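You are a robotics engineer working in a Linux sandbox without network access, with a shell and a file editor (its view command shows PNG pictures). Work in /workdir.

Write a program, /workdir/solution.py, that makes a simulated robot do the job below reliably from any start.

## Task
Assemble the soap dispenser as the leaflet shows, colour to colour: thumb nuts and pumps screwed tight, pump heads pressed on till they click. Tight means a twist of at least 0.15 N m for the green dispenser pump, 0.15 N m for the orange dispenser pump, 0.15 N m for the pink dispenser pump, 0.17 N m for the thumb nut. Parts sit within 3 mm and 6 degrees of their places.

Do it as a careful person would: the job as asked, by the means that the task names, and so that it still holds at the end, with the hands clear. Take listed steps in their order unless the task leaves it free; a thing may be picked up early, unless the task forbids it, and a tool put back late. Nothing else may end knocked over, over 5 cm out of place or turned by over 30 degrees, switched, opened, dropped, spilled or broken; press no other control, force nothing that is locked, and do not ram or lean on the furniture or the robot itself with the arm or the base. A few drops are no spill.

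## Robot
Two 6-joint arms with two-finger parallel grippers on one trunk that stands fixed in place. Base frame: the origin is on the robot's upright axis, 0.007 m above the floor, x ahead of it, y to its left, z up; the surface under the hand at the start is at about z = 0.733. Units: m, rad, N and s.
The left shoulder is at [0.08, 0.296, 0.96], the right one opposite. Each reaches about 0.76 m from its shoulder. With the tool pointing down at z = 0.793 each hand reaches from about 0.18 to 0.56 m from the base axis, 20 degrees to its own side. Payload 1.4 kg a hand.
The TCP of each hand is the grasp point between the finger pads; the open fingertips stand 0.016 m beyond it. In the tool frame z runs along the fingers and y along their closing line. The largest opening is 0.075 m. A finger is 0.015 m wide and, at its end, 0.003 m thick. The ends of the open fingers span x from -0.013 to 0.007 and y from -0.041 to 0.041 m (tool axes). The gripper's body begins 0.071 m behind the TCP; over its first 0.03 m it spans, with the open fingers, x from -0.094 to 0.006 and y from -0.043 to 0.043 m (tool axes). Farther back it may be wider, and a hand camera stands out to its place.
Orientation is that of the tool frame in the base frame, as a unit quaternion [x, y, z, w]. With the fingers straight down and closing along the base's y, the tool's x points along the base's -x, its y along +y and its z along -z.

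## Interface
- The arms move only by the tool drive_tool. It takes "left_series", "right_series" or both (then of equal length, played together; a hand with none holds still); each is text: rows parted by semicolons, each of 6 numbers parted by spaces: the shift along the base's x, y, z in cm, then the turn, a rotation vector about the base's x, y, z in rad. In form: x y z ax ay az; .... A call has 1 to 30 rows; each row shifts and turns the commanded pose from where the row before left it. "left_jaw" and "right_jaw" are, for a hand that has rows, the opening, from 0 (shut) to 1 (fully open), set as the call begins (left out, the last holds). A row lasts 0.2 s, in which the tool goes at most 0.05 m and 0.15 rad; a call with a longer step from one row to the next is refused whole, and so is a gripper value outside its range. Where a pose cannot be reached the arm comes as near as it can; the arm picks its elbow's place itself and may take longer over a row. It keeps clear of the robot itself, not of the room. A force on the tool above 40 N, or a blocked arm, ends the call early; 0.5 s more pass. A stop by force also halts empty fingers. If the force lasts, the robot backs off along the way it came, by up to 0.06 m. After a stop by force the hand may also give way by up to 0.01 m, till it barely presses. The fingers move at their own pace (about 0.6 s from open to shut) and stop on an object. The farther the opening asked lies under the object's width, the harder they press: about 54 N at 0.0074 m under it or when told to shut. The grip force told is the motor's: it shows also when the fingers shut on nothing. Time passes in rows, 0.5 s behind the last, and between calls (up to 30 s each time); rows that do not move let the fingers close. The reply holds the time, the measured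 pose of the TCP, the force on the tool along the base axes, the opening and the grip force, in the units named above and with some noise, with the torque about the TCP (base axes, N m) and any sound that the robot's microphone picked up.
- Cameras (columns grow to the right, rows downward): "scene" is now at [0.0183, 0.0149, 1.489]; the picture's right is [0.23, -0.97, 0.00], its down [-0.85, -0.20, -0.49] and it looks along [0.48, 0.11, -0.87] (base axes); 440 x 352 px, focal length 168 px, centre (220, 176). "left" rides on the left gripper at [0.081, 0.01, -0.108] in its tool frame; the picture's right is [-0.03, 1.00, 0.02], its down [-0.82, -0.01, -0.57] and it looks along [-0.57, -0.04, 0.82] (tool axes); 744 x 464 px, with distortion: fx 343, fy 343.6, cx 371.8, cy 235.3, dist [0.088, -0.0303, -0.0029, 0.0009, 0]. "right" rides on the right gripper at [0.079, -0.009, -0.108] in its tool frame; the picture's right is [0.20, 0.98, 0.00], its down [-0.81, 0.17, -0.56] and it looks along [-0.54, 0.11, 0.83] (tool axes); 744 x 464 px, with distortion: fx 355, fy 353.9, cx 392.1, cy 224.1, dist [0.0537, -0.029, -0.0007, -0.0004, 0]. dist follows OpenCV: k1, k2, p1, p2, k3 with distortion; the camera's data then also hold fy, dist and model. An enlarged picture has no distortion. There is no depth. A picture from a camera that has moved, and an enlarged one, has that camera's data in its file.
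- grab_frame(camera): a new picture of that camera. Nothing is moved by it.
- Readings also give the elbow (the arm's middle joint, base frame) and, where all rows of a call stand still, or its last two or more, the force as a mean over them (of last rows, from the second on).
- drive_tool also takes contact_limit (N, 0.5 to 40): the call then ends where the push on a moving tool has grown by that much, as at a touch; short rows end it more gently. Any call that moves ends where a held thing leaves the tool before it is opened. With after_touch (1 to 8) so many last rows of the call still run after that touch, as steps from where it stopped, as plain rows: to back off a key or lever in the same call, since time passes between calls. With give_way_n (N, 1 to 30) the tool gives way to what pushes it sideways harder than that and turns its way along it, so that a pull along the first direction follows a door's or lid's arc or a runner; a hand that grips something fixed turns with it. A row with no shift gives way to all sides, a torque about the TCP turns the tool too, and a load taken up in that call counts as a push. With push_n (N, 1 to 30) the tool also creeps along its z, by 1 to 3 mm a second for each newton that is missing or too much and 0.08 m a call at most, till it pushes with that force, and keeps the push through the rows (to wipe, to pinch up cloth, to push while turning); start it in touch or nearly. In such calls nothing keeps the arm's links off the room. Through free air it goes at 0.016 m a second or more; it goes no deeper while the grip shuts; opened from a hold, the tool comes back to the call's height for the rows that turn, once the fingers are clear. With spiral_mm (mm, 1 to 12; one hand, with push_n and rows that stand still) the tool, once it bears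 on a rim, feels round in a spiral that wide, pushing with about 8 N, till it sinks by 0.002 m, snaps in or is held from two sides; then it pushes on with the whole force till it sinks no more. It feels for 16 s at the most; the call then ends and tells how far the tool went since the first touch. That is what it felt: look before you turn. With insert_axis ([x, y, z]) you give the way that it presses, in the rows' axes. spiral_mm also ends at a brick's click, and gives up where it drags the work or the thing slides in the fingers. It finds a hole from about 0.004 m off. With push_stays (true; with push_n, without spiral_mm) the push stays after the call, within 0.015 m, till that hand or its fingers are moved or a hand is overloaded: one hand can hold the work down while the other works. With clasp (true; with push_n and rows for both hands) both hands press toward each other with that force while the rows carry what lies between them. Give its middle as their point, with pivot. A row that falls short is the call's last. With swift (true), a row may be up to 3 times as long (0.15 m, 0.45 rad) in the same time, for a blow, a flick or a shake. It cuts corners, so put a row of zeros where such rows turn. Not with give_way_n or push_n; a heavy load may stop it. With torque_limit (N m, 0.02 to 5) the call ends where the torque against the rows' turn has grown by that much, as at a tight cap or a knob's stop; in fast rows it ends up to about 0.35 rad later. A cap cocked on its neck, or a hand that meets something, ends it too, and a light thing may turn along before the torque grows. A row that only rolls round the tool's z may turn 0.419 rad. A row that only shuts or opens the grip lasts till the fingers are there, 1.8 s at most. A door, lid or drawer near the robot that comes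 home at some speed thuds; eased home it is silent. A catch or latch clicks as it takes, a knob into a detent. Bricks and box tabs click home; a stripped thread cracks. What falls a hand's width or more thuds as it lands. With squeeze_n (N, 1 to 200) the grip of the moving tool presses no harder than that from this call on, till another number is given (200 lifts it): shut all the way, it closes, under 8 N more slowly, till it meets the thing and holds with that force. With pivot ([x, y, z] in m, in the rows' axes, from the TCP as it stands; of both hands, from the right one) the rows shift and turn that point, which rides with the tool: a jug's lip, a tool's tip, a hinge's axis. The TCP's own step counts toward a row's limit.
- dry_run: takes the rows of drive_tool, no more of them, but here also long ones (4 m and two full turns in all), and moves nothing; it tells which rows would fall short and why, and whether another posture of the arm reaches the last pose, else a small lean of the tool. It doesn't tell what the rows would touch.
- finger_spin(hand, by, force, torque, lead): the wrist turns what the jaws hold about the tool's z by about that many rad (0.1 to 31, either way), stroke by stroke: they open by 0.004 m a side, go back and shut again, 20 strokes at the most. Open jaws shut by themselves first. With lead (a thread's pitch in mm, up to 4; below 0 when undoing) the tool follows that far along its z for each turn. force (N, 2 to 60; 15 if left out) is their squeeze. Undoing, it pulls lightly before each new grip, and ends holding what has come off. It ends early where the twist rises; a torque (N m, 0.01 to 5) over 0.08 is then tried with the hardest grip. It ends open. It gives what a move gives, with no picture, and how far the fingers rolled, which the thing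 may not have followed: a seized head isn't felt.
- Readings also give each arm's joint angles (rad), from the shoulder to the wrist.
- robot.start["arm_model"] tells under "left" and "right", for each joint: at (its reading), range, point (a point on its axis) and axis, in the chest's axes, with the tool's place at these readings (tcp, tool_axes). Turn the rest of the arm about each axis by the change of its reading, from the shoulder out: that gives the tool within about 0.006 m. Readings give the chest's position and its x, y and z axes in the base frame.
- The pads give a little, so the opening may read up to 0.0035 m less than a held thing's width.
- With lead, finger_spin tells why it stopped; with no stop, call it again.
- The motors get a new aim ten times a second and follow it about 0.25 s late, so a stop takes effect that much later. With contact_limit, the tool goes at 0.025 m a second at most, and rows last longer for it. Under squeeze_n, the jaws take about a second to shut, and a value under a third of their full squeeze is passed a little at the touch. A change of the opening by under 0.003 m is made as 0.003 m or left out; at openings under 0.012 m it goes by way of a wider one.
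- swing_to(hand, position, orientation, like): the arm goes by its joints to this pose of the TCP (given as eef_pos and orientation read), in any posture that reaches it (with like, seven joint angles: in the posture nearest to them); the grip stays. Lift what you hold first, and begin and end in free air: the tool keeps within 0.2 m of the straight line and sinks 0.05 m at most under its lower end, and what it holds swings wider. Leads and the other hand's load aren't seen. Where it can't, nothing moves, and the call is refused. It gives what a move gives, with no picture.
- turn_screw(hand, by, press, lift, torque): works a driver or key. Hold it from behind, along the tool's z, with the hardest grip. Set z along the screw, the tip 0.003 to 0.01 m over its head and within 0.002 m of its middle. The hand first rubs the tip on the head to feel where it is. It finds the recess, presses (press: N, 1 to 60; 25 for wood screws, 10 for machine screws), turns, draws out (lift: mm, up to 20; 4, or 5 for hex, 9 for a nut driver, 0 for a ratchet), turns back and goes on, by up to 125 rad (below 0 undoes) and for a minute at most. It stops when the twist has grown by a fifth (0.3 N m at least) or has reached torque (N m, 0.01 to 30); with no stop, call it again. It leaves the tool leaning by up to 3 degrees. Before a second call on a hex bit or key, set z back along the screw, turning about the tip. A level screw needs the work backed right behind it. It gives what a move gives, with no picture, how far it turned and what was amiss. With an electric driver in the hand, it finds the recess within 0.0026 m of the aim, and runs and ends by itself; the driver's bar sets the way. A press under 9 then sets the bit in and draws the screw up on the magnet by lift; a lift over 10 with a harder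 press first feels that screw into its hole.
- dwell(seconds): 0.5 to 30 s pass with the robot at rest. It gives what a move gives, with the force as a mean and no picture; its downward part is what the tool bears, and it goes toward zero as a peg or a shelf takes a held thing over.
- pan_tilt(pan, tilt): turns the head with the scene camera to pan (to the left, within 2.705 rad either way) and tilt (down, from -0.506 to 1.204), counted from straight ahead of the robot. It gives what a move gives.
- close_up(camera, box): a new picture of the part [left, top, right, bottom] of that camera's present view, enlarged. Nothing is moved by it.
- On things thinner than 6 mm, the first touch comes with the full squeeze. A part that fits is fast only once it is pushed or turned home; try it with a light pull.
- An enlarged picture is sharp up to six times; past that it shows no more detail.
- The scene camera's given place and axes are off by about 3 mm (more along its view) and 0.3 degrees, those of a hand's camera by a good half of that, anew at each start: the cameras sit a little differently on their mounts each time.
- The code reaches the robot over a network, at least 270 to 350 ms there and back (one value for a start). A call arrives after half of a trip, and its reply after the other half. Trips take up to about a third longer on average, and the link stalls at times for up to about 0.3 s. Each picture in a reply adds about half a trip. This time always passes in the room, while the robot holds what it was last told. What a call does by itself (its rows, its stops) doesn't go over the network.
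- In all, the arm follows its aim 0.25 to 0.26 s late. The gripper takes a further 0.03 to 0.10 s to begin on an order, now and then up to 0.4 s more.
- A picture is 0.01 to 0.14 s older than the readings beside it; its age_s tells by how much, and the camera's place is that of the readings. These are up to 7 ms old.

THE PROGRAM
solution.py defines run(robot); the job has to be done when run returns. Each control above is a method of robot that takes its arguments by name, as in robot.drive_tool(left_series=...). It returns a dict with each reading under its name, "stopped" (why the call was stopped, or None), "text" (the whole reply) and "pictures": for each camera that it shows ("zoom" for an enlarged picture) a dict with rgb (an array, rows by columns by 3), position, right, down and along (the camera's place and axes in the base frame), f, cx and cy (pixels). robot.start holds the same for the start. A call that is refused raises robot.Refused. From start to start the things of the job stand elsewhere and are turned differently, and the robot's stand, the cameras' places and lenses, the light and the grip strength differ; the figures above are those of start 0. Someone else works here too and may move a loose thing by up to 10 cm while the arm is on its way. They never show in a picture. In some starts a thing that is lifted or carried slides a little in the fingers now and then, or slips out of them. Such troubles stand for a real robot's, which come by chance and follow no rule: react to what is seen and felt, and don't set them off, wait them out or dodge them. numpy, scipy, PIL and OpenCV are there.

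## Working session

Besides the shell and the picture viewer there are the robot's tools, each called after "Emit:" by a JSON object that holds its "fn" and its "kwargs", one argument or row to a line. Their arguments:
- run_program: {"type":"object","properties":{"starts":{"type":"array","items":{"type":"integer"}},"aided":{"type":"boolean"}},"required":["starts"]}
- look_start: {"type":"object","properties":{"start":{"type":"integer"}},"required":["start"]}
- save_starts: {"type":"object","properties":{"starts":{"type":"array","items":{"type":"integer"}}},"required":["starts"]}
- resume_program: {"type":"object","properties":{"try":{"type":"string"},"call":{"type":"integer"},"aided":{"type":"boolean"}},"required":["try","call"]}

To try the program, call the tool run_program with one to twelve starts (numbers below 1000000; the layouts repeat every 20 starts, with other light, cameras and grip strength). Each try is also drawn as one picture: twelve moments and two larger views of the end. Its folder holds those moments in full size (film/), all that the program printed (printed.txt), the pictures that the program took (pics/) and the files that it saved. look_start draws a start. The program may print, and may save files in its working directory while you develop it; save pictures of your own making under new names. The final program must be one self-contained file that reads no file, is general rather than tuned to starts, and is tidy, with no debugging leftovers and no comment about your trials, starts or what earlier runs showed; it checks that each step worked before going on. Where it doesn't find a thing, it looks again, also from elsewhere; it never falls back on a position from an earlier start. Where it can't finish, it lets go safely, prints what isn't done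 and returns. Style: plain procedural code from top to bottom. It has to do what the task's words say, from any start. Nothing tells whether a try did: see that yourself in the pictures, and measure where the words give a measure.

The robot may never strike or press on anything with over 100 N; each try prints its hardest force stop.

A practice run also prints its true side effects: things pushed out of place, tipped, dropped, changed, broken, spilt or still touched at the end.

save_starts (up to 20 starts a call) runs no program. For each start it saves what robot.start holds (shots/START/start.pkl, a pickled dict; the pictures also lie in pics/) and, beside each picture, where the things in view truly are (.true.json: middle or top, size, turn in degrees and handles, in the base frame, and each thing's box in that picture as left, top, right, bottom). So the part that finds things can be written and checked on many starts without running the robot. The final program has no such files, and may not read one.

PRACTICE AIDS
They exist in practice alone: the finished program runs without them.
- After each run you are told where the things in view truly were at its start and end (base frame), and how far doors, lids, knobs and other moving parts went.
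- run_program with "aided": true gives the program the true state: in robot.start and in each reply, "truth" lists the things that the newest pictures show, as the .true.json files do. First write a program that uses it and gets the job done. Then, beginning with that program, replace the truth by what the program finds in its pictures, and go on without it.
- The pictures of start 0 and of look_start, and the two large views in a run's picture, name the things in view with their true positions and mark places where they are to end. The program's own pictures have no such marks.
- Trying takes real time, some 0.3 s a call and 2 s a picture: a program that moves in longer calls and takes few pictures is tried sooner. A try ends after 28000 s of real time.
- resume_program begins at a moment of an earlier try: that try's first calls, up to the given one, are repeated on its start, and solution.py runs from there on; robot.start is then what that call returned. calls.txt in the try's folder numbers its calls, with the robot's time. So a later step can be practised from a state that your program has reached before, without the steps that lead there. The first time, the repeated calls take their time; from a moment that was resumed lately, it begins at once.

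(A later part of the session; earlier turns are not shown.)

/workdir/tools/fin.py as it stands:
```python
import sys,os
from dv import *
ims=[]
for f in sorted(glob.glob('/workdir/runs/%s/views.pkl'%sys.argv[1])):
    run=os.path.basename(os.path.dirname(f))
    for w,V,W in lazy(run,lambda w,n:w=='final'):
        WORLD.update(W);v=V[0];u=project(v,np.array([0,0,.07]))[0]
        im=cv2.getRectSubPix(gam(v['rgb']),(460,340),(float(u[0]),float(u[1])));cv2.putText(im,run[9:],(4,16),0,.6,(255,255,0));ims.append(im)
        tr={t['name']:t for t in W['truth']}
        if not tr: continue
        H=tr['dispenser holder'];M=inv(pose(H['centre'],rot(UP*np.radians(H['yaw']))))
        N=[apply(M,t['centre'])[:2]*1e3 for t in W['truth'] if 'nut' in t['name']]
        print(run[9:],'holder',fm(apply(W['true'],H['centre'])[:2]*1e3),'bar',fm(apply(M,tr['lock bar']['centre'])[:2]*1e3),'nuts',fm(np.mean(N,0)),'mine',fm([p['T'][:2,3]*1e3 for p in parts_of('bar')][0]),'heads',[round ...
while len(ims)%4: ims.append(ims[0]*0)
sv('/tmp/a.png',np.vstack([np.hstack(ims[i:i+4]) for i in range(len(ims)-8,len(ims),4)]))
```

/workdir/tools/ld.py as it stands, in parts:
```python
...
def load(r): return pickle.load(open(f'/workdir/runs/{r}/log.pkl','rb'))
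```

View /workdir/runs/025_start610/film.png

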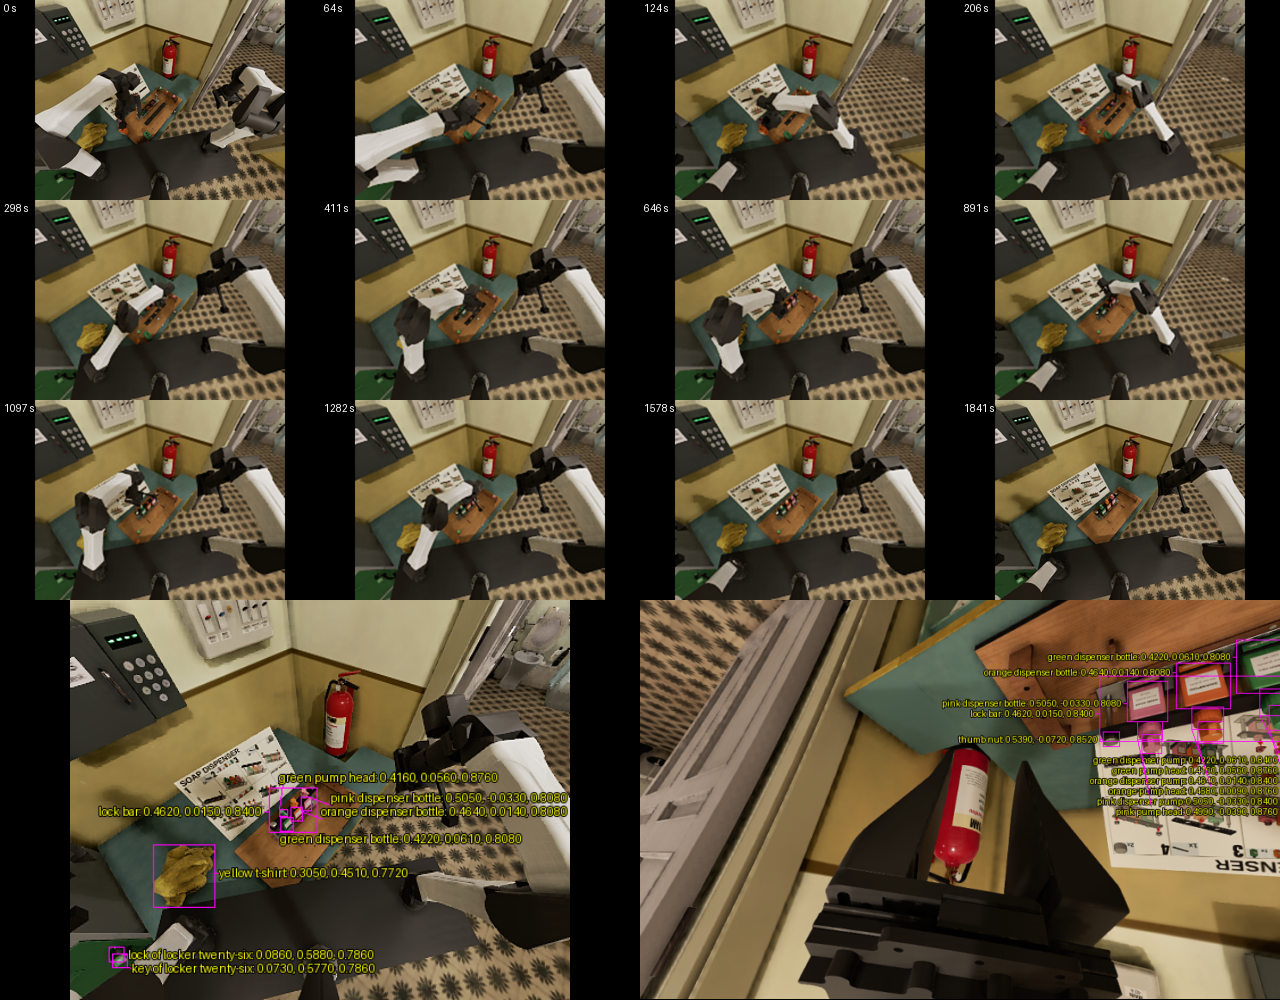

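```bash
cd /workdir/tools; python3 fin.py '02[2-4]*' | cut -c1-150; sed -n 1,66p ../src/b_model.py; ls ../runs/025_start610/pics | tail -5; ls ../runs/025_start610/pics | wc -l; df -h /workdir | tail -1
```

```text
303 holder [-0.7 -0.7] bar [1.3 1.5] nuts [0.3 0.4] mine [-0.1 0.9] heads [0, 0, -2]
304 holder [-0.7 -0.7] bar [0.7 0.7] nuts [0.4 0.3] mine [-0.9 0.4] heads [1, 0, -2]
306 holder [0. 0.] bar [1.4 0.1] nuts [ -53.5 -111.8] mine [-1.9 -0.4] heads [135, 111, -120]
308 holder [0. 0.] bar [0.7 0.7] nuts [-0.4 -0.3] mine [0.4 0.3] heads [0, 1, 0]
309 holder [-1.4 0.1] bar [0.8 0.6] nuts [28.6 18. ] mine [-0.5 -0.2] heads [-113, -107, 57]
310 holder [-0.7 -0.8] bar [-1.4 -0.1] nuts [-0.4 0.3] mine [-1.1 0.3] heads [0, 0, 1]
315 holder [ -76.8 -111.6] bar [ -1.4 -34.9] nuts [ -0.2 -46.4] mine [-0.6 -0.7] heads [-8, -67, -26]
317 holder [ 0.7 -0.7] bar [-1.4 -1.4] nuts [-0.3 0.4] mine [-0.4 -0.1] heads [2, 6, 0]
401 holder [0. 0.] bar [1.4 1.4] nuts [0. 0.] mine [-1. -0.1] heads [-1, -2, 0]
402 holder [-0.6 -0.8] bar [-1.4 -0.2] nuts [0.7 0.1] mine [-0.1 0.6] heads [-19, 49, 75]
405 holder [0. 0.] bar [1.4 0.1] nuts [ 0.4 -0.3] mine [-1.3 -0.3] heads [1, 1, 0]
406 holder [0. 0.] bar [2.1 0.9] nuts [ 0. -0.] mine [-0.5 -0.1] heads [1, 1, 0]
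409 holder [-0.8 -0.6] bar [-1.4 0.1] nuts [ 0. -0.] mine [-0.9 -0.2] heads [0, 1, 1]
414 holder [-0. 0.] bar [0.6 0.8] nuts [-0.7 -0.1] mine [-1.1 -0.9] heads [0, 0, 0]
418 holder [0. 0.] bar [1.4 0.1] nuts [0.7 0.1] mine [ 0.8 -0.2] heads [1, -1, 0]
419 holder [ 0.7 -0.7] bar [ 0. -0.] nuts [-0.4 0.3] mine [0.9 0.9] heads [0, 0, 0]
500 holder [-0.8 -0.7] bar [ 0.7 -0.7] nuts [0.4 0.3] mine [-0.7 -0.2] heads [1, 1, 1]
502 holder [1.4 0.2] bar [-0.8 0.6] nuts [-0. 0.] mine [-1.4 -0.5] heads [1, 0, 0]
507 holder [-1.4 0. ] bar [-0.7 0.7] nuts [-0. -0.] mine [-1.1 -0.6] heads [0, 1, 1]
511 holder [-0.8 -0.6] bar [0.1 1.4] nuts [-0.3 0.4] mine [ 0.1 -0.1] heads [1, 1, 0]
512 holder [0. 0.] bar [-1.5 -1.3] nuts [-0.4 -0.3] mine [0.2 0.5] heads [1, 1, 1]
513 holder [0. 0.] bar [-1.5 -1.3] nuts [-0. 0.] mine [-1.5 -0.2] heads [1, 0, 4]
515 holder [-0.7 -0.7] bar [-2.1 -0.8] nuts [-0. -0.] mine [-1.3 -0.5] heads [0, 0, 0]
516 holder [0. 0.] bar [1.4 0.1] nuts [0.3 0.4] mine [-1.3 1. ] heads [0, 0, 0]


# ---------------------------------------------------------------- the kit

ANY, WOOD, BROWN, DESK, BLACK, STEEL, CHROME, WHITE, GREEN, ORANGE, PINK = range(11)
COLOURS = {GREEN: "green", ORANGE: "orange", PINK: "pink"}
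PAINT = np.array([[80, 70, 50], [112, 72, 32], [75, 42, 18], [50, 70, 55], [22, 19, 16], [105, 92, 72],
                  [95, 82, 65], [175, 158, 135], [38, 95, 45], [160, 66, 20], [160, 80, 80]], float)
BOX, ROD, HOLE, DOME = range(4)
POCKET_PITCH, POST_X, FLOOR_Z, SHOULDER_Z, STUD_Z, RACK_X, RACK_Z, DESK_Z = 66, 120, 3.5, 83.8, 101.5, 220, 53.8, -12.5
BAR_TOP, PUMP_Z, HEAD_Z = 91.7, 92.7, 115
RACK_HOLES = (-135, -55, 25)
CONTENTS = {"bottle": COLOURS, "bar": [BLACK], "pump": COLOURS, "head": COLOURS, "nut": [CHROME, CHROME]}
# Heights (mm) over its seat at which a part meets the rim of its counterpart, and at which it comes to rest on it.
DROPS = {"bottle": (20, 0), "bar": (18, 0), "nut": (10, 5.8), "pump": (10.5, 7.1), "head": (12.3, 9.8)}

# The world frame stands on the board under the holder's middle: x along the holder, y to the leaflet.
WORLD = {"size": 1.0, "parts": [], "screens": []}
WORK_AREA = np.array([[-0.43, -0.24], [0.38, 0.19]])


def box(paint, x, y, z, rounding=0.0):
    ends = np.array([x, y, z], float)
    return [BOX, paint, *ends.mean(1), *np.abs(ends[:, 1] - ends[:, 0]) / 2, rounding]


def rod(paint, x, y, z, radius, rounding=0.0, kind=ROD):
    return [kind, paint, x, y, (z[0] + z[1]) / 2, radius, radius, (z[1] - z[0]) / 2, rounding]


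def span(middle, half):
    return middle - half, middle + half


def kit(millimetres):
    """Metres at this kit's size for millimetres of the drawing."""
    return np.asarray(millimetres, float) * WORLD["size"] / 1000


def solids(rows):
    rows = np.array(rows, float)
    return np.c_[rows[:, :2], kit(rows[:, 2:])]


def part_shape(kind, paint):
    """A part's solids; z runs up from its seat and its front faces -y."""
    if kind == "bottle":
        return solids([box(paint, span(0, 23), span(0, 19), (0, 79.8), 4.1), rod(paint, 0, 0, (79.8, 99.7), 10.05, 0.7),
                       box(WHITE, span(0, 17.1), (-19.3, -19), (27.7, 61.4)),
                       box(WHITE, span(0, 17.1), (19, 19.3), (27.7, 61.4)), rod(paint, 0, 0, (5, 99.7), 6.8, kind=HOLE)])
    if kind == "bar":
        return solids([box(BLACK, span(0, 135), span(0, 17), (0, 7.9))]
                      + [rod(BLACK, i * POCKET_PITCH, 0, (0, 7.9), 11.6, kind=HOLE) for i in (-1, 0, 1)]
                      + [rod(BLACK, x, 0, (0, 7.9), 4, kind=HOLE) for x in (-POST_X, POST_X)])
    if kind == "nut":
        return solids([rod(CHROME, 0, 0, (0, 13.6), 11.9, 0.9), rod(BLACK, 0, 0, (0, 11), 3.6, kind=HOLE),
                       rod(CHROME, 0, 0, (13.6, 14.9), 9.3, kind=DOME), rod(CHROME, 0, 0, (14.9, 16.2), 7, kind=DOME)])
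    if kind == "pump":
        return solids([rod(paint, 0, 0, (0, 15.1), 15, 0.7), rod(WHITE, 0, 0, (-43.7, 0), 2.6),
                       rod(WHITE, 0, 0, (15.1, 22.3), 6.5), rod(WHITE, 0, 0, (22.3, 33.8), 4, 0.5)])
    return solids([rod(paint, 0, 0, (0, 18.8), 11), rod(paint, 0, 0, (20.6, 21), 9),
                   box(paint, span(0, 4), (-28, -6), (12.9, 19.7), 1.8), rod(paint, 0, 0, (0, 12), 5.2, kind=HOLE)])


def new_part(kind, paint):
    shape = part_shape(kind, paint)
997_zoom.png
998_zoom.json
998_zoom.png
999_zoom.json
999_zoom.png
592
/dev/vda        252G   23G   59G  28% /
```

```bash
cd /workdir; cat tools/mont.py; sed -n '1,3p' runs/025_start610/calls.txt | cut -c1-300; tail -12 runs/025_start610/calls.txt | cut -c1-200; grep -c "torque_limit" runs/025_start610/calls.txt; grep -i "snap\|thud\|crack" runs/025_start*/calls.txt | cut -c1-60 | head; ls runs/025_start610/pics | sed 's/_.*\./ /' | sort -n | tail -3; ls runs/025_start610/pics | grep png | sort -n | tail -12
```

```text
import sys
from PIL import Image, ImageDraw
def mont(files,out,cols=2,scale=1.0):
    ims=[Image.open(f).convert('RGB') if isinstance(f,str) else Image.fromarray(f) for f in files]
    ims=[i.resize((int(i.width*scale),int(i.height*scale)),Image.LANCZOS) for i in ims]
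    w=max(i.width for i in ims);h=max(i.height for i in ims)
    W=Image.new('RGB',(w*cols,h*((len(ims)+cols-1)//cols)))
    for k,i in enumerate(ims):
        if isinstance(files[k],str): ImageDraw.Draw(i).text((2,2),files[k].split('/')[-1],fill=(255,255,0))
        W.paste(i,(w*(k%cols),h*(k//cols)))
    W.save(out)
if __name__=='__main__':
    mont(sys.argv[4:],sys.argv[1],int(sys.argv[2]),float(sys.argv[3]))
1 4.3 s drive_tool
2 6.8 s drive_tool
3 7.1 s close_up
1039 1819.9 s drive_tool
1040 1821.2 s drive_tool
1041 1822.4 s drive_tool
1042 1823.7 s drive_tool
1043 1824.9 s drive_tool
1044 1826.7 s drive_tool
1045 1827.8 s drive_tool
1046 1829.0 s drive_tool
1047 1830.5 s drive_tool
1048 1832.1 s drive_tool
1049 1837.4 s drive_tool
1050 1840.4 s drive_tool
0
1095 png
1096 json
1096 png
1079_zoom.png
1080_zoom.png
1085_zoom.png
1086_zoom.png
1087_zoom.png
1088_zoom.png
1090_zoom.png
1091_zoom.png
1092_zoom.png
1094_zoom.png
1095_zoom.png
1096_zoom.png
```

```bash
cd /workdir; cat > tools/last.py <<'E'
# last.py runglob: last pictures the program took + film end
import sys,glob,os,json,numpy as np
from PIL import Image, ImageDraw
rows=[]
for d in sorted(glob.glob('/workdir/runs/'+sys.argv[1])):
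    P=sorted(glob.glob(d+'/pics/*.png'),key=lambda f:int(os.path.basename(f).split('_')[0]))
    wide=[p for p in P if json.load(open(p[:-3]+'json')).get('f',0)<420][-2:]
    ims=[Image.open(p).convert('RGB').resize((480,300)) for p in wide]
    F=Image.open(d+'/film.png').convert('RGB')
    e=Image.open(sorted(glob.glob(d+'/film/11*'))[0]).convert('RGB');w,h=e.size
    ims.append(e.crop((w//2-80,h//2-50,w//2+80,h//2+50)).resize((480,300),Image.LANCZOS))
    r=Image.fromarray((255*(np.hstack([np.array(i) for i in ims])/255)**.7).astype('uint8'));ImageDraw.Draw(r).text((3,3),d[-3:],fill=(255,255,0));rows.append(np.array(r))
for k in range(0,len(rows),4): Image.fromarray(np.vstack(rows[k:k+4])).save('/tmp/l%d.png'%(k//4))
E
python3 tools/last.py '025*'; cat runs/025_start610/pics/1096_zoom.json | head -c 600
```

```text
{"position": [0.3864, -0.2553, 0.9865], "right": [-0.9407, 0.3021, -0.1545], "down": [-0.147, 0.0474, 0.988], "along": [0.3059, 0.9521, -0.0002], "f": 1861.6, "cx": 173.3, "cy": 933.0, "age_s": 0.041}
```

View /tmp/l0.png

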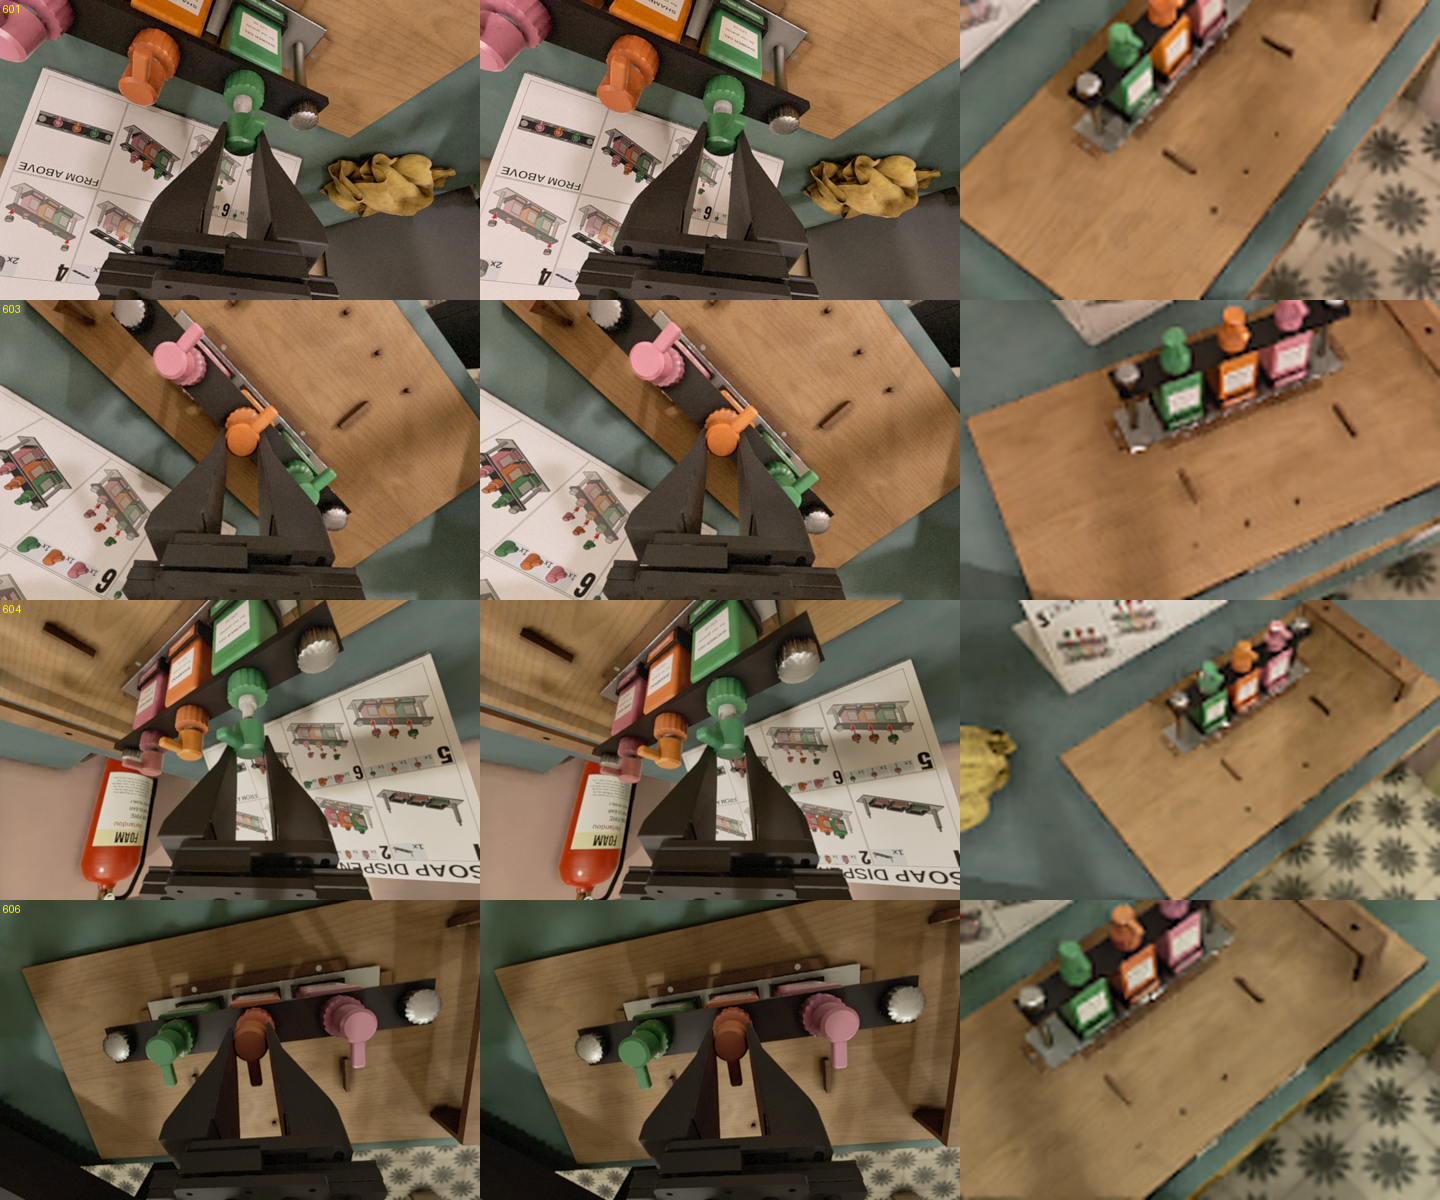

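View /tmp/l1.png

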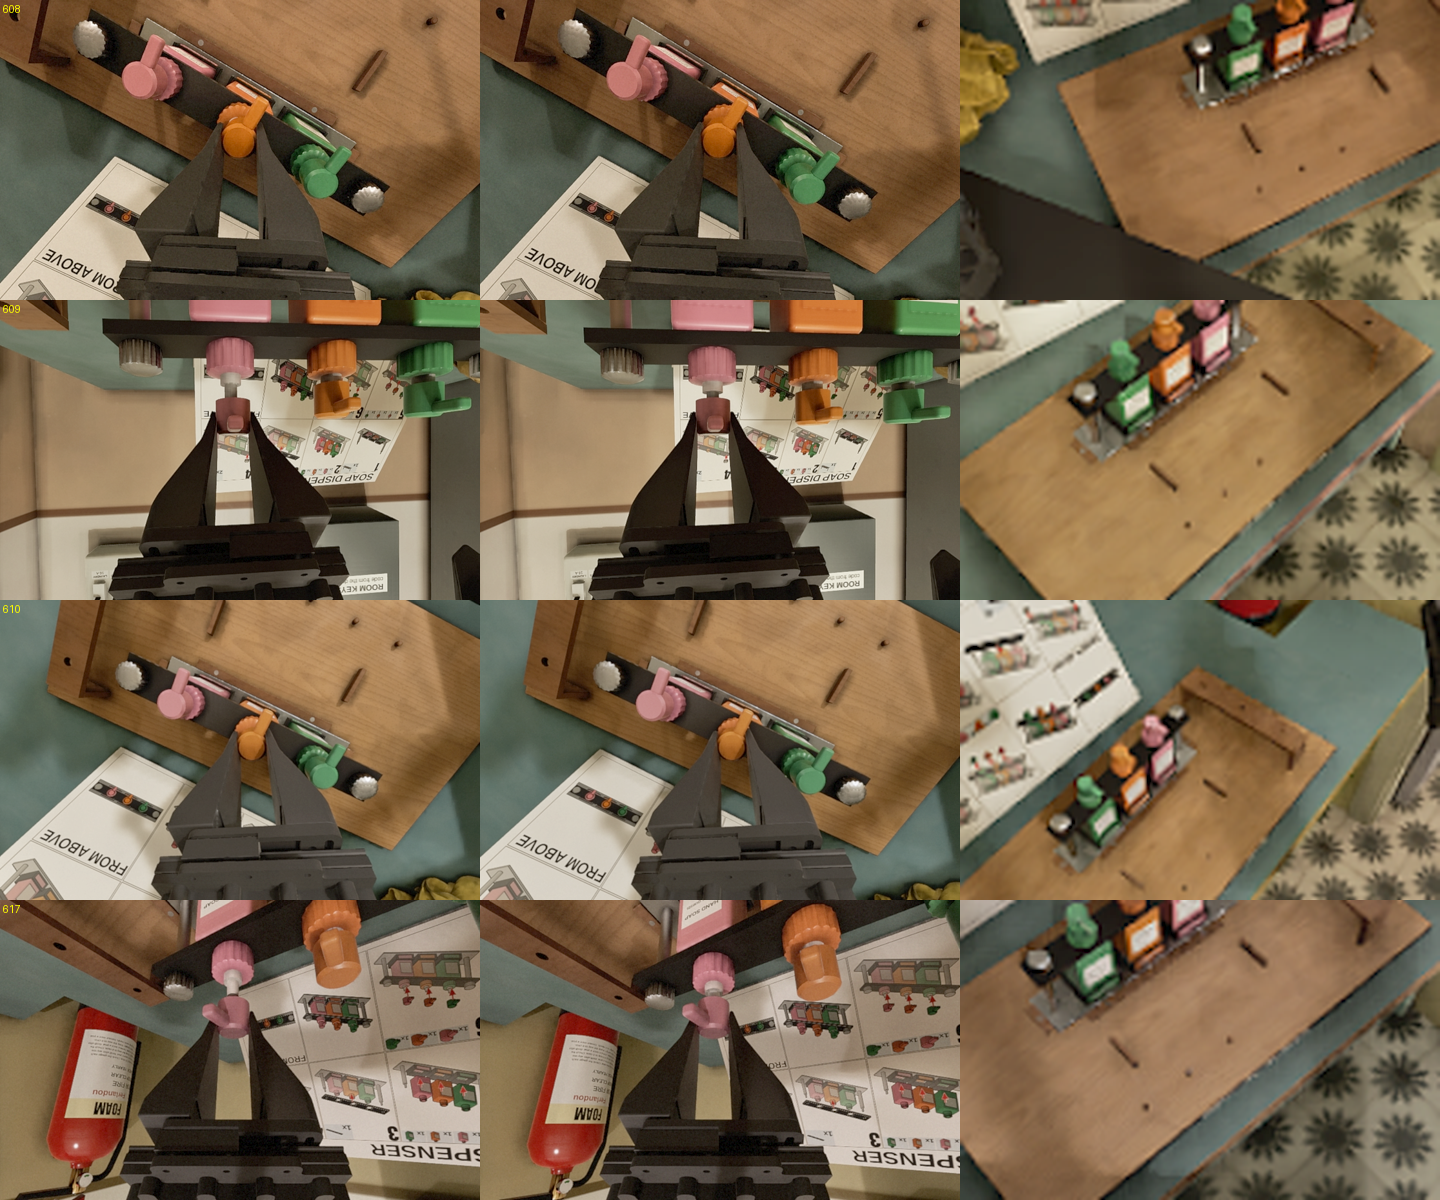

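```bash
cd /workdir; grep -nE '#|"""' solution.py | cut -c1-150 | sed -n 1,175p; awk 'length>125' solution.py | wc -l
```

```text
18:# ---------------------------------------------------------------- geometry
60:    """T shifted by d[:3] and turned about its own origin by d[3:], both in the outer axes."""
65:    """The nudge that takes pose A to pose B."""
74:    """Fingers closing level, leaning from straight down toward the heading."""
78:# ---------------------------------------------------------------- kinematics
91:    """Joint places, joint axes and tool pose for joint angles of any batch shape."""
123:    """Joint angles for tool poses, and how far (rad) they stay from limits and from a stretched arm."""
144:# ---------------------------------------------------------------- the kit
155:# Heights (mm) over its seat at which a part meets the rim of its counterpart, and at which it comes to rest on it.
158:# The world frame stands on the board under the holder's middle: x along the holder, y to the leaflet.
177:    """Metres at this kit's size for millimetres of the drawing."""
187:    """A part's solids; z runs up from its seat and its front faces -y."""
221:    """The ways in which a part can lie on a level top with its middle over the origin, the upright one first."""
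230:    """The desk, the board and all that is fixed to it; order gives the pockets' colours from the left."""
267:    """The free places in which a part may end."""
277:# ---------------------------------------------------------------- seeing
280:# What hides a pixel: nothing, a finger (things may yet show in front of it), or the rest of the robot.
290:    """Directions through pixels, scaled so that their multiples are depths."""
296:    """Where each ray enters and leaves each solid, and the axis of the face that it enters by."""
315:    """Depth, body index, paint and face of what each pixel should show; face % 4 is its normal's axis, or 3 in a bore."""
341:    """Points along a shape's edges seen from the eye: sharp place, rounded place, tangent and kind of solid."""
394:    """Whether the lines of sight to points miss the fingers, whose faces are given in the camera's frame."""
404:    """Visible edge points of the wanted bodies, with the paints to either side of them."""
429:    """How much the picture looks like each expected edge, at whole pixels along its normal."""
449:    """Sub-pixel offsets and scores of the best few steps in each profile."""
458:    """Square root of the covariance of a nudge, from its deviations in m and in degrees."""
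463:    """Pixels that each edge moves along its normal for a nudge of its body about the pivot."""
471:    """The most likely step, in deviations, by repeated sampling of the edge profiles."""
491:    """Nudge the moving things (bodies or a view) until the wanted bodies' edges lie on the pictured ones.
493:    Returns the mean edge score, the share of edges found and the remaining covariance of the nudge."""
542:# ---------------------------------------------------------------- where the hands truly are
544:# Per arm, six each: joint offsets, sag per N m, the foot's nudge, the camera's nudge, passing joint errors and
545:# the foot's nudge at full stretch. Last: the scale.
577:    """The base frame as an arm has it. The robot's own correction of it fades as the arm stretches."""
588:    """Poses moved away from the head camera, whose pictures leave the kit's distance open."""
601:    """Motor angles that truly bring the tool to world poses, and their room to the limits."""
611:    """The motors' angles, with the gears' play and what the links yield when the hand bears on something."""
660:    """Mark what a hand's fingers and palm may hide in a view."""
702:    """Take a picture, find the hand camera's true pose from it and improve the arm's calibration."""
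735:# ---------------------------------------------------------------- keeping clear
755:    """Balls (x, y, z, radius) that fill the hand and its camera, in the tool frame."""
764:    """Balls that fill a part, in its own frame."""
777:    """World places (batch, ball, 3) and radii of the balls that fill an arm and its load."""
794:    """Coarse solids of the board's fittings, the desk, the walls, the leaflet and the robot's own deck."""
809:    """The least gap between each set of balls and the things, counted up to enough."""
830:    """All that the arms keep clear of; a missing part counts where it was last seen."""
841:    """The gap to the trunk as the robot's own guard reckons it, from the motors' angles."""
849:    """Free room round the arm and its load at each set of joint angles, also to the other arm, which may yet sink so far."""
865:    """The least gap at each tool pose: to the things, to the trunk and, scaled down, to the end of the arm's reach."""
871:    """A tool pose moved by a step, which is turned aside as far as the hand and its load need to get past things."""
879:    """Joint waypoints to the goal that give everything this berth, except near the ends; or None."""
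916:# ---------------------------------------------------------------- moving
919:    """A stop resets the commanded pose, from which all rows count; set it anew."""
932:    """Send the motors through these joint aims, a row or more for each.
934:    False if the arm's reach or the named limit (force or torque) ended the move; any other stop is an error."""
969:    """Aims that take the joints along a path in spite of their friction and play."""
980:    """Ease the tool to a pose close by; the miss is judged at world points that ride with it."""
1016:    """Move the tool in a straight line, or as far along it as the arm reaches."""
1023:    """Take the arm to these joint angles through free air."""
1046:    """How far the aims have to lie beyond the joints for the tool to exert this world force and torque."""
1052:    """The folded posture in which an arm is least in the head camera's and the other arm's way."""
1070:    """Look at the holder from several postures till the arm's errors are known."""
1088:# ---------------------------------------------------------------- choosing grasps
1092:# Where a part can be gripped: width, x, lowest and highest z (mm), the headings that fit, and a handicap.
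1106:    """How far points in the tool frame lie inside a finger's outline, seen along the closing line."""
1112:    """Tool poses in a part's frame that have the place (x, 0, z) at (across, 0, along) between the pads; lengths in mm."""
1121:    """The length (mm) over which the pads touch the zone, and the rest of the part's gaps to the fingers and the palm."""
1129:    """Tool poses in the part's frame by (style, heading), with each one's cost and each style's width."""
1153:    """How awkward it is to bring the hand to each pose, close it and lift it; infinite where it can't be done."""
1171:    """How much (0 to 1) things other than the part stand between camera places and a place."""
1181:    """Tool poses that lay the part at P with grasps G, tilting it a little where that spares the hand a steep lean."""
1193:    """Reach costs by (hand, style, heading) with the part at P."""
1206:    """A few places on the board, spread over the reach of both arms, with room for the part in each of the poses."""
1221:    """How far a part has to rise to come free."""
1226:    """Poses at which the part can be set down for another grasp, with the costs of putting and of taking it."""
1247:    """The costs, by (hand, style, heading), of taking the part from where it lies."""
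1257:    """The fittest numbers within limits, among those whose tool poses a hand can about reach, and their fitness."""
1271:    """How far a small part stays from other things, and from the edge of its top, along each row of places."""
1277:    """Breed a grasp that just reaches an awkward part, maybe closing aslant, if it were shifted by up to roam.
1279:    Returns its least gap, its pose, its pose once the pads have set the part straight, and the shift."""
1306:    """The places through which a small round part goes as the fingers move from poses T by level steps."""
1321:    """Breed a stroke with which a fingertip shifts a small part as wished.
1323:    Returns its least gap, lessened by its miss, the tool's first pose and its step."""
1347:    """The first pose, step, hand and opening of a stroke that brings a cornered nut or head within grasp; or None."""
1362:    """Random extra costs, which make a repeated attempt take another grasp."""
1367:    """The next hand, grasp, width and place on the cheapest way to one of the seats, and whether it is a seat."""
1394:    """Where to set down a part that is held by a grasp which isn't in the table; or None."""
1420:    """The hand, grasp, width and arc that turn a part on its thread with the longest sure strokes."""
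1434:# ---------------------------------------------------------------- finding the board
1436:# One camera can't tell size from distance: the board is put at this height, and the arms then find the scale.
1446:    """The board's two likeliest poses in the base frame, from matching its plan with the picture laid flat."""
1465:    """Tie the world frame to the board in a head picture; returns the share of its edges that were found."""
1490:    """The work area as the head camera sees it, pieced together from enlarged pictures."""
1513:    """Find the leaning sheet behind the board by its white rim."""
1529:# ---------------------------------------------------------------- finding the parts
1531:# A pixel takes the paint of the nearest row: redness, yellowness and lightness (logarithms) against a fixed surface.
1543:    """Note for every second pixel which paint it looks like, and what the fixed things would show there."""
1568:    """Mark the pixels that speak for a part (its colour, with nothing else to account for it) and those against it."""
1589:    """The middles of the few largest patches that may show the part."""
1606:    """Which of these pixels may show the part's colour, and which have to.
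1608:    Faces seen edge-on mirror what lies round them, and chrome looks grey only where it mirrors the ceiling."""
1624:    """Pixels for (1) and against (-1) a part at this depth; those that a nearer thing covers don't count."""
1631:    """The area, against a usual one, by which the part's outline holds more pixels for it than against it."""
1639:    """The heights of the level tops on which a part may lie that is seen at this pixel."""
1658:    """Poses over the origin in which a part seen at this pixel may lie: on a top, or leaning on the board's rim."""
1678:    """The poses whose outlines best cover the part's colour round a pixel."""
1704:    """How a part that lies still may be off from where it is thought to be."""
1711:    """A doubt less the turn of a round part about its own axis."""
1717:    """Fit the part to the views, beginning at pose T: its merit, the share of edges found and the fitted pose."""
1733:    """Find a part in the views and note its pose. False if it isn't there."""
1755:    """Find all loose parts with the head camera; one whose place it can't see is taken to be still there."""
1766:    """The pockets' colours from the left."""
1773:    """Find the board, the leaflet and the parts, turning the head if the board isn't in sight."""
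1801:    """Tool poses from which a hand camera sees a place just beyond its fingertips, and how far off each is."""
1808:    """Bring the free hand's camera round to see a held part from the side, for one camera tells its distance poorly."""
1829:    """A hand camera's view of a place from close by and from another side than the earlier views, or None."""
1856:    """Make sure of a part's pose with two views from close by, and follow it up if it shows elsewhere."""
1879:    """Search the work area with the hand cameras, first where the head camera can't see."""
1905:    """Make sure of where a part lies: by a close look, else with the head camera, else by a search."""
1920:# ---------------------------------------------------------------- handling parts
1923:    """A whole picture, which also tells where the hand is, and the closest ones of a part that both hands can take."""
1934:    """Refine the pose of a part in front of the hand; it is an error if the part's place shows and is empty."""
1948:    """Measure how the held part lies between the pads, where it may have slid or swung."""
1978:    """A part's pose H in the tool frame after the closing pads have centred it and set it straight."""
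1984:    """An opening round a part that leaves the fingers some room on their outer sides too."""
1991:    """A near and a farther pose by which the open hand leaves a grasp or comes to it."""
1997:    """Bring the open hand to hover before a grasp; returns the opening with which to go on."""
2026:    """Set a fingertip down beside a part and push the part along."""
2046:    """Take the held part over the place P, if it can still be put there as it now lies in the hand."""
2058:    """Ease off, open the fingers and draw them back."""
2069:    """Set the held part down at a resting pose, or tilted so that it drops into that pose."""
2083:    """Set the held part down on a free place that suits the way it is held, or else where it came from."""
2094:    """Circle a little round a pose, so that a chamfer can draw the held part in."""
2101:    """Lift the tool a little, bring it down to a pose with each joint coming from its usual side, and bear on lightly."""
2110:    """Ramp the aims up to, or down from, a strain against something that holds the hand."""
2115:    """A pose carried round the upright axis of P."""
2120:    """Carry the tool from pose T round the axis of P, bearing down with a force."""
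2128:# ---------------------------------------------------------------- fitting parts
2141:    """The seat moved over the part's counterpart, which has some play in its pocket."""
2147:    """The seat on which the part rests upright, turned as the part is if its shape allows that; or None."""
2156:    """Look at a part that has been left on its seat and return its height over it."""
2164:    """Measure the held part and the counterpart under it; returns the seat as it then stands."""
2174:    """Level offsets that cover a widening patch."""
2179:    """Lower the held part till its points have passed a rim that high over its seat, trying round about where it catches."""
2198:    """Peck with the held part till it drops over the rim of its counterpart, leading each peck by the earlier misses."""
2220:    """Press the held head down harder and harder, unless it starts to slip aside; True once it has clicked."""
2262:    """Turn a part on its thread, clockwise for a negative angle. Returns its height, and whether it came up tight.
2264:    Once a quick, light stroke meets resistance, two slow ones with the full grip have to be stopped at once as well."""
2313:    """Pick a part up and put it on its seat, or down on the way there for another grasp."""
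2330:    """Whether a part rests where it belongs; a head has to be down on its pump as well."""
2356:    """Bring a small part out to the front if the growing assembly would shut it in."""
2372:# ---------------------------------------------------------------- the job
2375:    """Lay aside what the hands hold, unless it is on its seat, and take the arms out of the way."""
2391:    """Do an action to each of the parts, the hindmost first, and come back to those that give trouble."""
20
```

```bash
cd /workdir; sed -n '916,1087p' solution.py
```

```text
# ---------------------------------------------------------------- moving

def restate_aim(robot, hand):
    """A stop resets the commanded pose, from which all rows count; set it anew."""
    arm = ARM[hand]
    T = fk(hand, arm["aim"])
    try:
        take_readings(robot.swing_to(hand=hand, position=T[:3, 3].tolist(),
                                     orientation=Rotation.from_matrix(T[:3, :3]).as_quat().tolist(),
                                     like=np.insert(arm["aim"] * JOINT_SIGN[hand] + JOINT_ZERO, 2, 0).tolist()))
        arm["adrift"] = False
    except robot.Refused:
        arm.update(aim=arm["q"], adrift=True)


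def drive(robot, hand, aims, jaw=None, limit="reach", **options):
    """Send the motors through these joint aims, a row or more for each.

    False if the arm's reach or the named limit (force or torque) ended the move; any other stop is an error."""
    arm, rows = ARM[hand], []
    for aim in aims:
        aim = np.clip(aim, np.maximum(JOINT_LOW, [-9, -9, -1.2, -9, -9, -9]) + 0.005, JOINT_HIGH - 0.005)
        count = 1
        while True:
            poses = fk(hand, np.linspace(arm["aim"], aim, count + 1))
            steps = np.array([gap(a, b) for a, b in zip(poses, poses[1:])])
            excess = max(np.linalg.norm(steps[:, :3], axis=1).max() / 0.035, np.linalg.norm(steps[:, 3:], axis=1).max() / 0.145,
                         np.abs(aim - arm["aim"]).max() / count / 0.2) / (2.5 if options.get("swift") else 1)
            if excess <= 1:
                break
            count = max(count + 1, int(count * excess))
        rows += ["%.4f %.4f %.4f %.6f %.6f %.6f" % (*(s[:3] * 100), *s[3:]) for s in steps]
        arm["aim"] = aim
    if jaw is not None:
        arm["jaw"] = float(np.clip(jaw, 0, FULL_OPENING))
        options[hand + "_jaw"] = arm["jaw"] / FULL_OPENING
    for first in range(0, len(rows), 30):
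        reply = robot.drive_tool(**{hand + "_series": ";".join(rows[first:first + 30])}, **options)
        take_readings(reply)
        arm["stop"] = str(reply["stopped"])
        if reply["stopped"] or "out of reach" in reply["text"]:
            arm["aim"], stop = arm["q"], arm["stop"]
            if "left the tool" in stop and arm["held"] is not None:
                arm["held"].update(T=None, last=arm["held"]["T"])
                arm["held"] = None
            for reset in HANDS if reply["stopped"] else [hand]:
                restate_aim(robot, reset)
            require(not reply["stopped"] or limit in stop, stop)
            return False
    return True


def led(hand, path):
    """Aims that take the joints along a path in spite of their friction and play."""
    aims, last = [], joints(hand)
    ahead = np.clip(ARM[hand]["aim"] - last - ARM[hand]["bias"], -0.5 * FRICTION, 0.5 * FRICTION)
    for q in path:
        moves = np.abs(q - last) * LEVERS > 0.0003
        ahead, last = np.where(moves, np.sign(q - last) * FRICTION, ahead), np.where(moves, q, last)
        aims.append(last + ahead + ARM[hand]["bias"])
    return aims


def settle(robot, hand, T, tolerance=0.0007, points=None, upright=0.4):
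    """Ease the tool to a pose close by; the miss is judged at world points that ride with it."""
    arm = ARM[hand]
    points = T[None, :3, 3] if points is None else np.atleast_2d(points)
    way = np.zeros(6)

    def misses(q):
        now = true_tool(hand, q)
        off = (apply(now @ inv(T), points) - points) * [1, 1, upright]
        return np.r_[off.ravel() / np.sqrt(len(points)), 0.03 * gap(T, now)[3:]]

    for attempt in range(8):
        miss = misses(joints(hand))
        if np.linalg.norm(miss) < tolerance * (1 + attempt / 8):
            break
        rates = np.array([misses(joints(hand) + 1e-4 * e) - miss for e in np.eye(6)]).T / 1e-4
        options = []
        for chosen in itertools.product((0, 1), repeat=6):
            A = rates * chosen
            step = np.linalg.solve(A.T @ A + 0.02 ** 2 * np.eye(6), -A.T @ miss)
            options.append((np.linalg.norm(miss + A @ step) + 0.0003 * LEVERS @ chosen, step))
        step = min(options[1:], key=lambda option: option[0])[1]
        ahead = arm["aim"] - joints(hand) - arm["bias"]
        fresh = np.maximum(np.minimum(ahead * np.sign(step), 1.3 * FRICTION), 0.8 * FRICTION) * np.sign(step)
        ahead = np.where(step * way > 0, ahead, np.where(step != 0, fresh, np.clip(ahead, -0.5 * FRICTION, 0.5 * FRICTION)))
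        way = np.sign(step)
        drive(robot, hand, [joints(hand) + arm["bias"] + ahead + step])
    return np.linalg.norm(misses(joints(hand)))


def straight(A, B, step):
    d = gap(A, B)
    count = int(max(np.linalg.norm(d[:3]) / step, np.linalg.norm(d[3:]) / 0.1)) + 1
    return np.array([nudged(A, d * (i + 1) / count) for i in range(count)])


def slide(robot, hand, T, step=0.008, jaw=None):
    """Move the tool in a straight line, or as far along it as the arm reaches."""
    path, room = solve(hand, straight(tool(hand), T, step))
    path = path[np.minimum.accumulate(room) > -0.1]
    return len(path) > 0 and drive(robot, hand, led(hand, path), jaw)


def travel(robot, hand, goal):
    """Take the arm to these joint angles through free air."""
    arm, route = ARM[hand], find_route(hand, goal, 0.02) or find_route(hand, goal, 0.007)
    if route is None:
        return False
    arm["watched"] = None
    for q in route:
        if np.abs(q - joints(hand)).max() > 0.004:
            ease = min(0.5, 0.008 / np.linalg.norm((q - joints(hand)) * LEVERS))
            path = [joints(hand) + (q - joints(hand)) * t for t in (ease, 1 - ease, 1)]
            if not drive(robot, hand, led(hand, path)):
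                return False
            arm["trips"] += 1
            arm["bias"] += np.clip(q - joints(hand), -0.02, 0.02) * (np.abs(arm["moved"]) > 0.02) / min(arm["trips"] + 2, 10)
    if arm["adrift"]:
        restate_aim(robot, hand)
    return True


def set_jaw(robot, hand, opening, **options):
    drive(robot, hand, [ARM[hand]["aim"]], opening, **options)


def strain(hand, q, force=(0, 0, 0), torque=(0, 0, 0)):
    """How far the aims have to lie beyond the joints for the tool to exert this world force and torque."""
    R = WORLD["base"][:3, :3]
    return jacobian(hand, q).T @ np.r_[R.T @ force, R.T @ torque] / STIFFNESS


def rest_posture(hand):
    """The folded posture in which an arm is least in the head camera's and the other arm's way."""
    side, eye = 1 if hand == "left" else -1, WORLD["eye"][:3, 3]
    q = np.array([[side * turn, back, fold, 1.3, 0, 0] for turn in np.arange(0, 0.85, 0.05) for back in (-0.5, -0.4, -0.3)
                  for fold in (0.1, 0.25, 0.4)])
    points, radii = arm_balls(hand, q, FULL_OPENING)
    room = np.minimum(distances(furniture(), points, radii, 0.045), (points[..., 2] - radii).min(1) - 0.09)
    shadow = eye + (points - eye) * eye[2] / (eye[2] - points[..., 2:])
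    covered = np.array([points, shadow])[..., :2]
    intrusion = (np.minimum(covered - WORK_AREA[0], WORK_AREA[1] - covered).min(3) + radii).max((0, 2))
    return q[np.argmin(np.maximum(intrusion, 0) - 6 * room + 0.02 * np.abs(q[:, :2]).sum(1))]


def park(robot, hand):
    goal = ARM[hand]["rest"]
    return np.abs(goal - joints(hand)).max() < 0.15 or travel(robot, hand, goal)


def calibrate(robot, hand):
    """Look at the holder from several postures till the arm's errors are known."""
    rng = np.random.default_rng(2)
    n = 1500
    q = rng.uniform([-1.2, -0.3, -0.7, 0.2, -0.8, -1.8], [1.2, 1.0, 0.8, 1.45, 0.8, 1.8], (n, 6))
    camera = true_tool(hand, q) @ ARM[hand]["mount"]
    sight = np.einsum("nji,nj->ni", camera[:, :3, :3], [0, -0.04, 0] - camera[:, :3, 3])
    q = q[(np.abs(sight[:, 0]) < 0.5 * sight[:, 2]) & (np.abs(sight[:, 1] / sight[:, 2] + 0.2) < 0.25) & (sight[:, 2] < 0.45)]
    q = q[distances(obstacles(), *arm_balls(hand, q, FULL_OPENING), 0.06) > 0.055]
    q = q[(true_tool(hand, q)[:, 2, 3] > 0.16) & (clearance(hand, q, []) > 0.025)]
    visited = [joints(hand)]
    located = 0
    while located < 5 and len(visited) < 10 and len(q):
        visited.append(q[np.linalg.norm(q[:, None] - np.array(visited), axis=2).min(1).argmax()])
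        if travel(robot, hand, visited[-1]):
            located += locate_hand(robot, hand)["located"]
    return located >= 3
```

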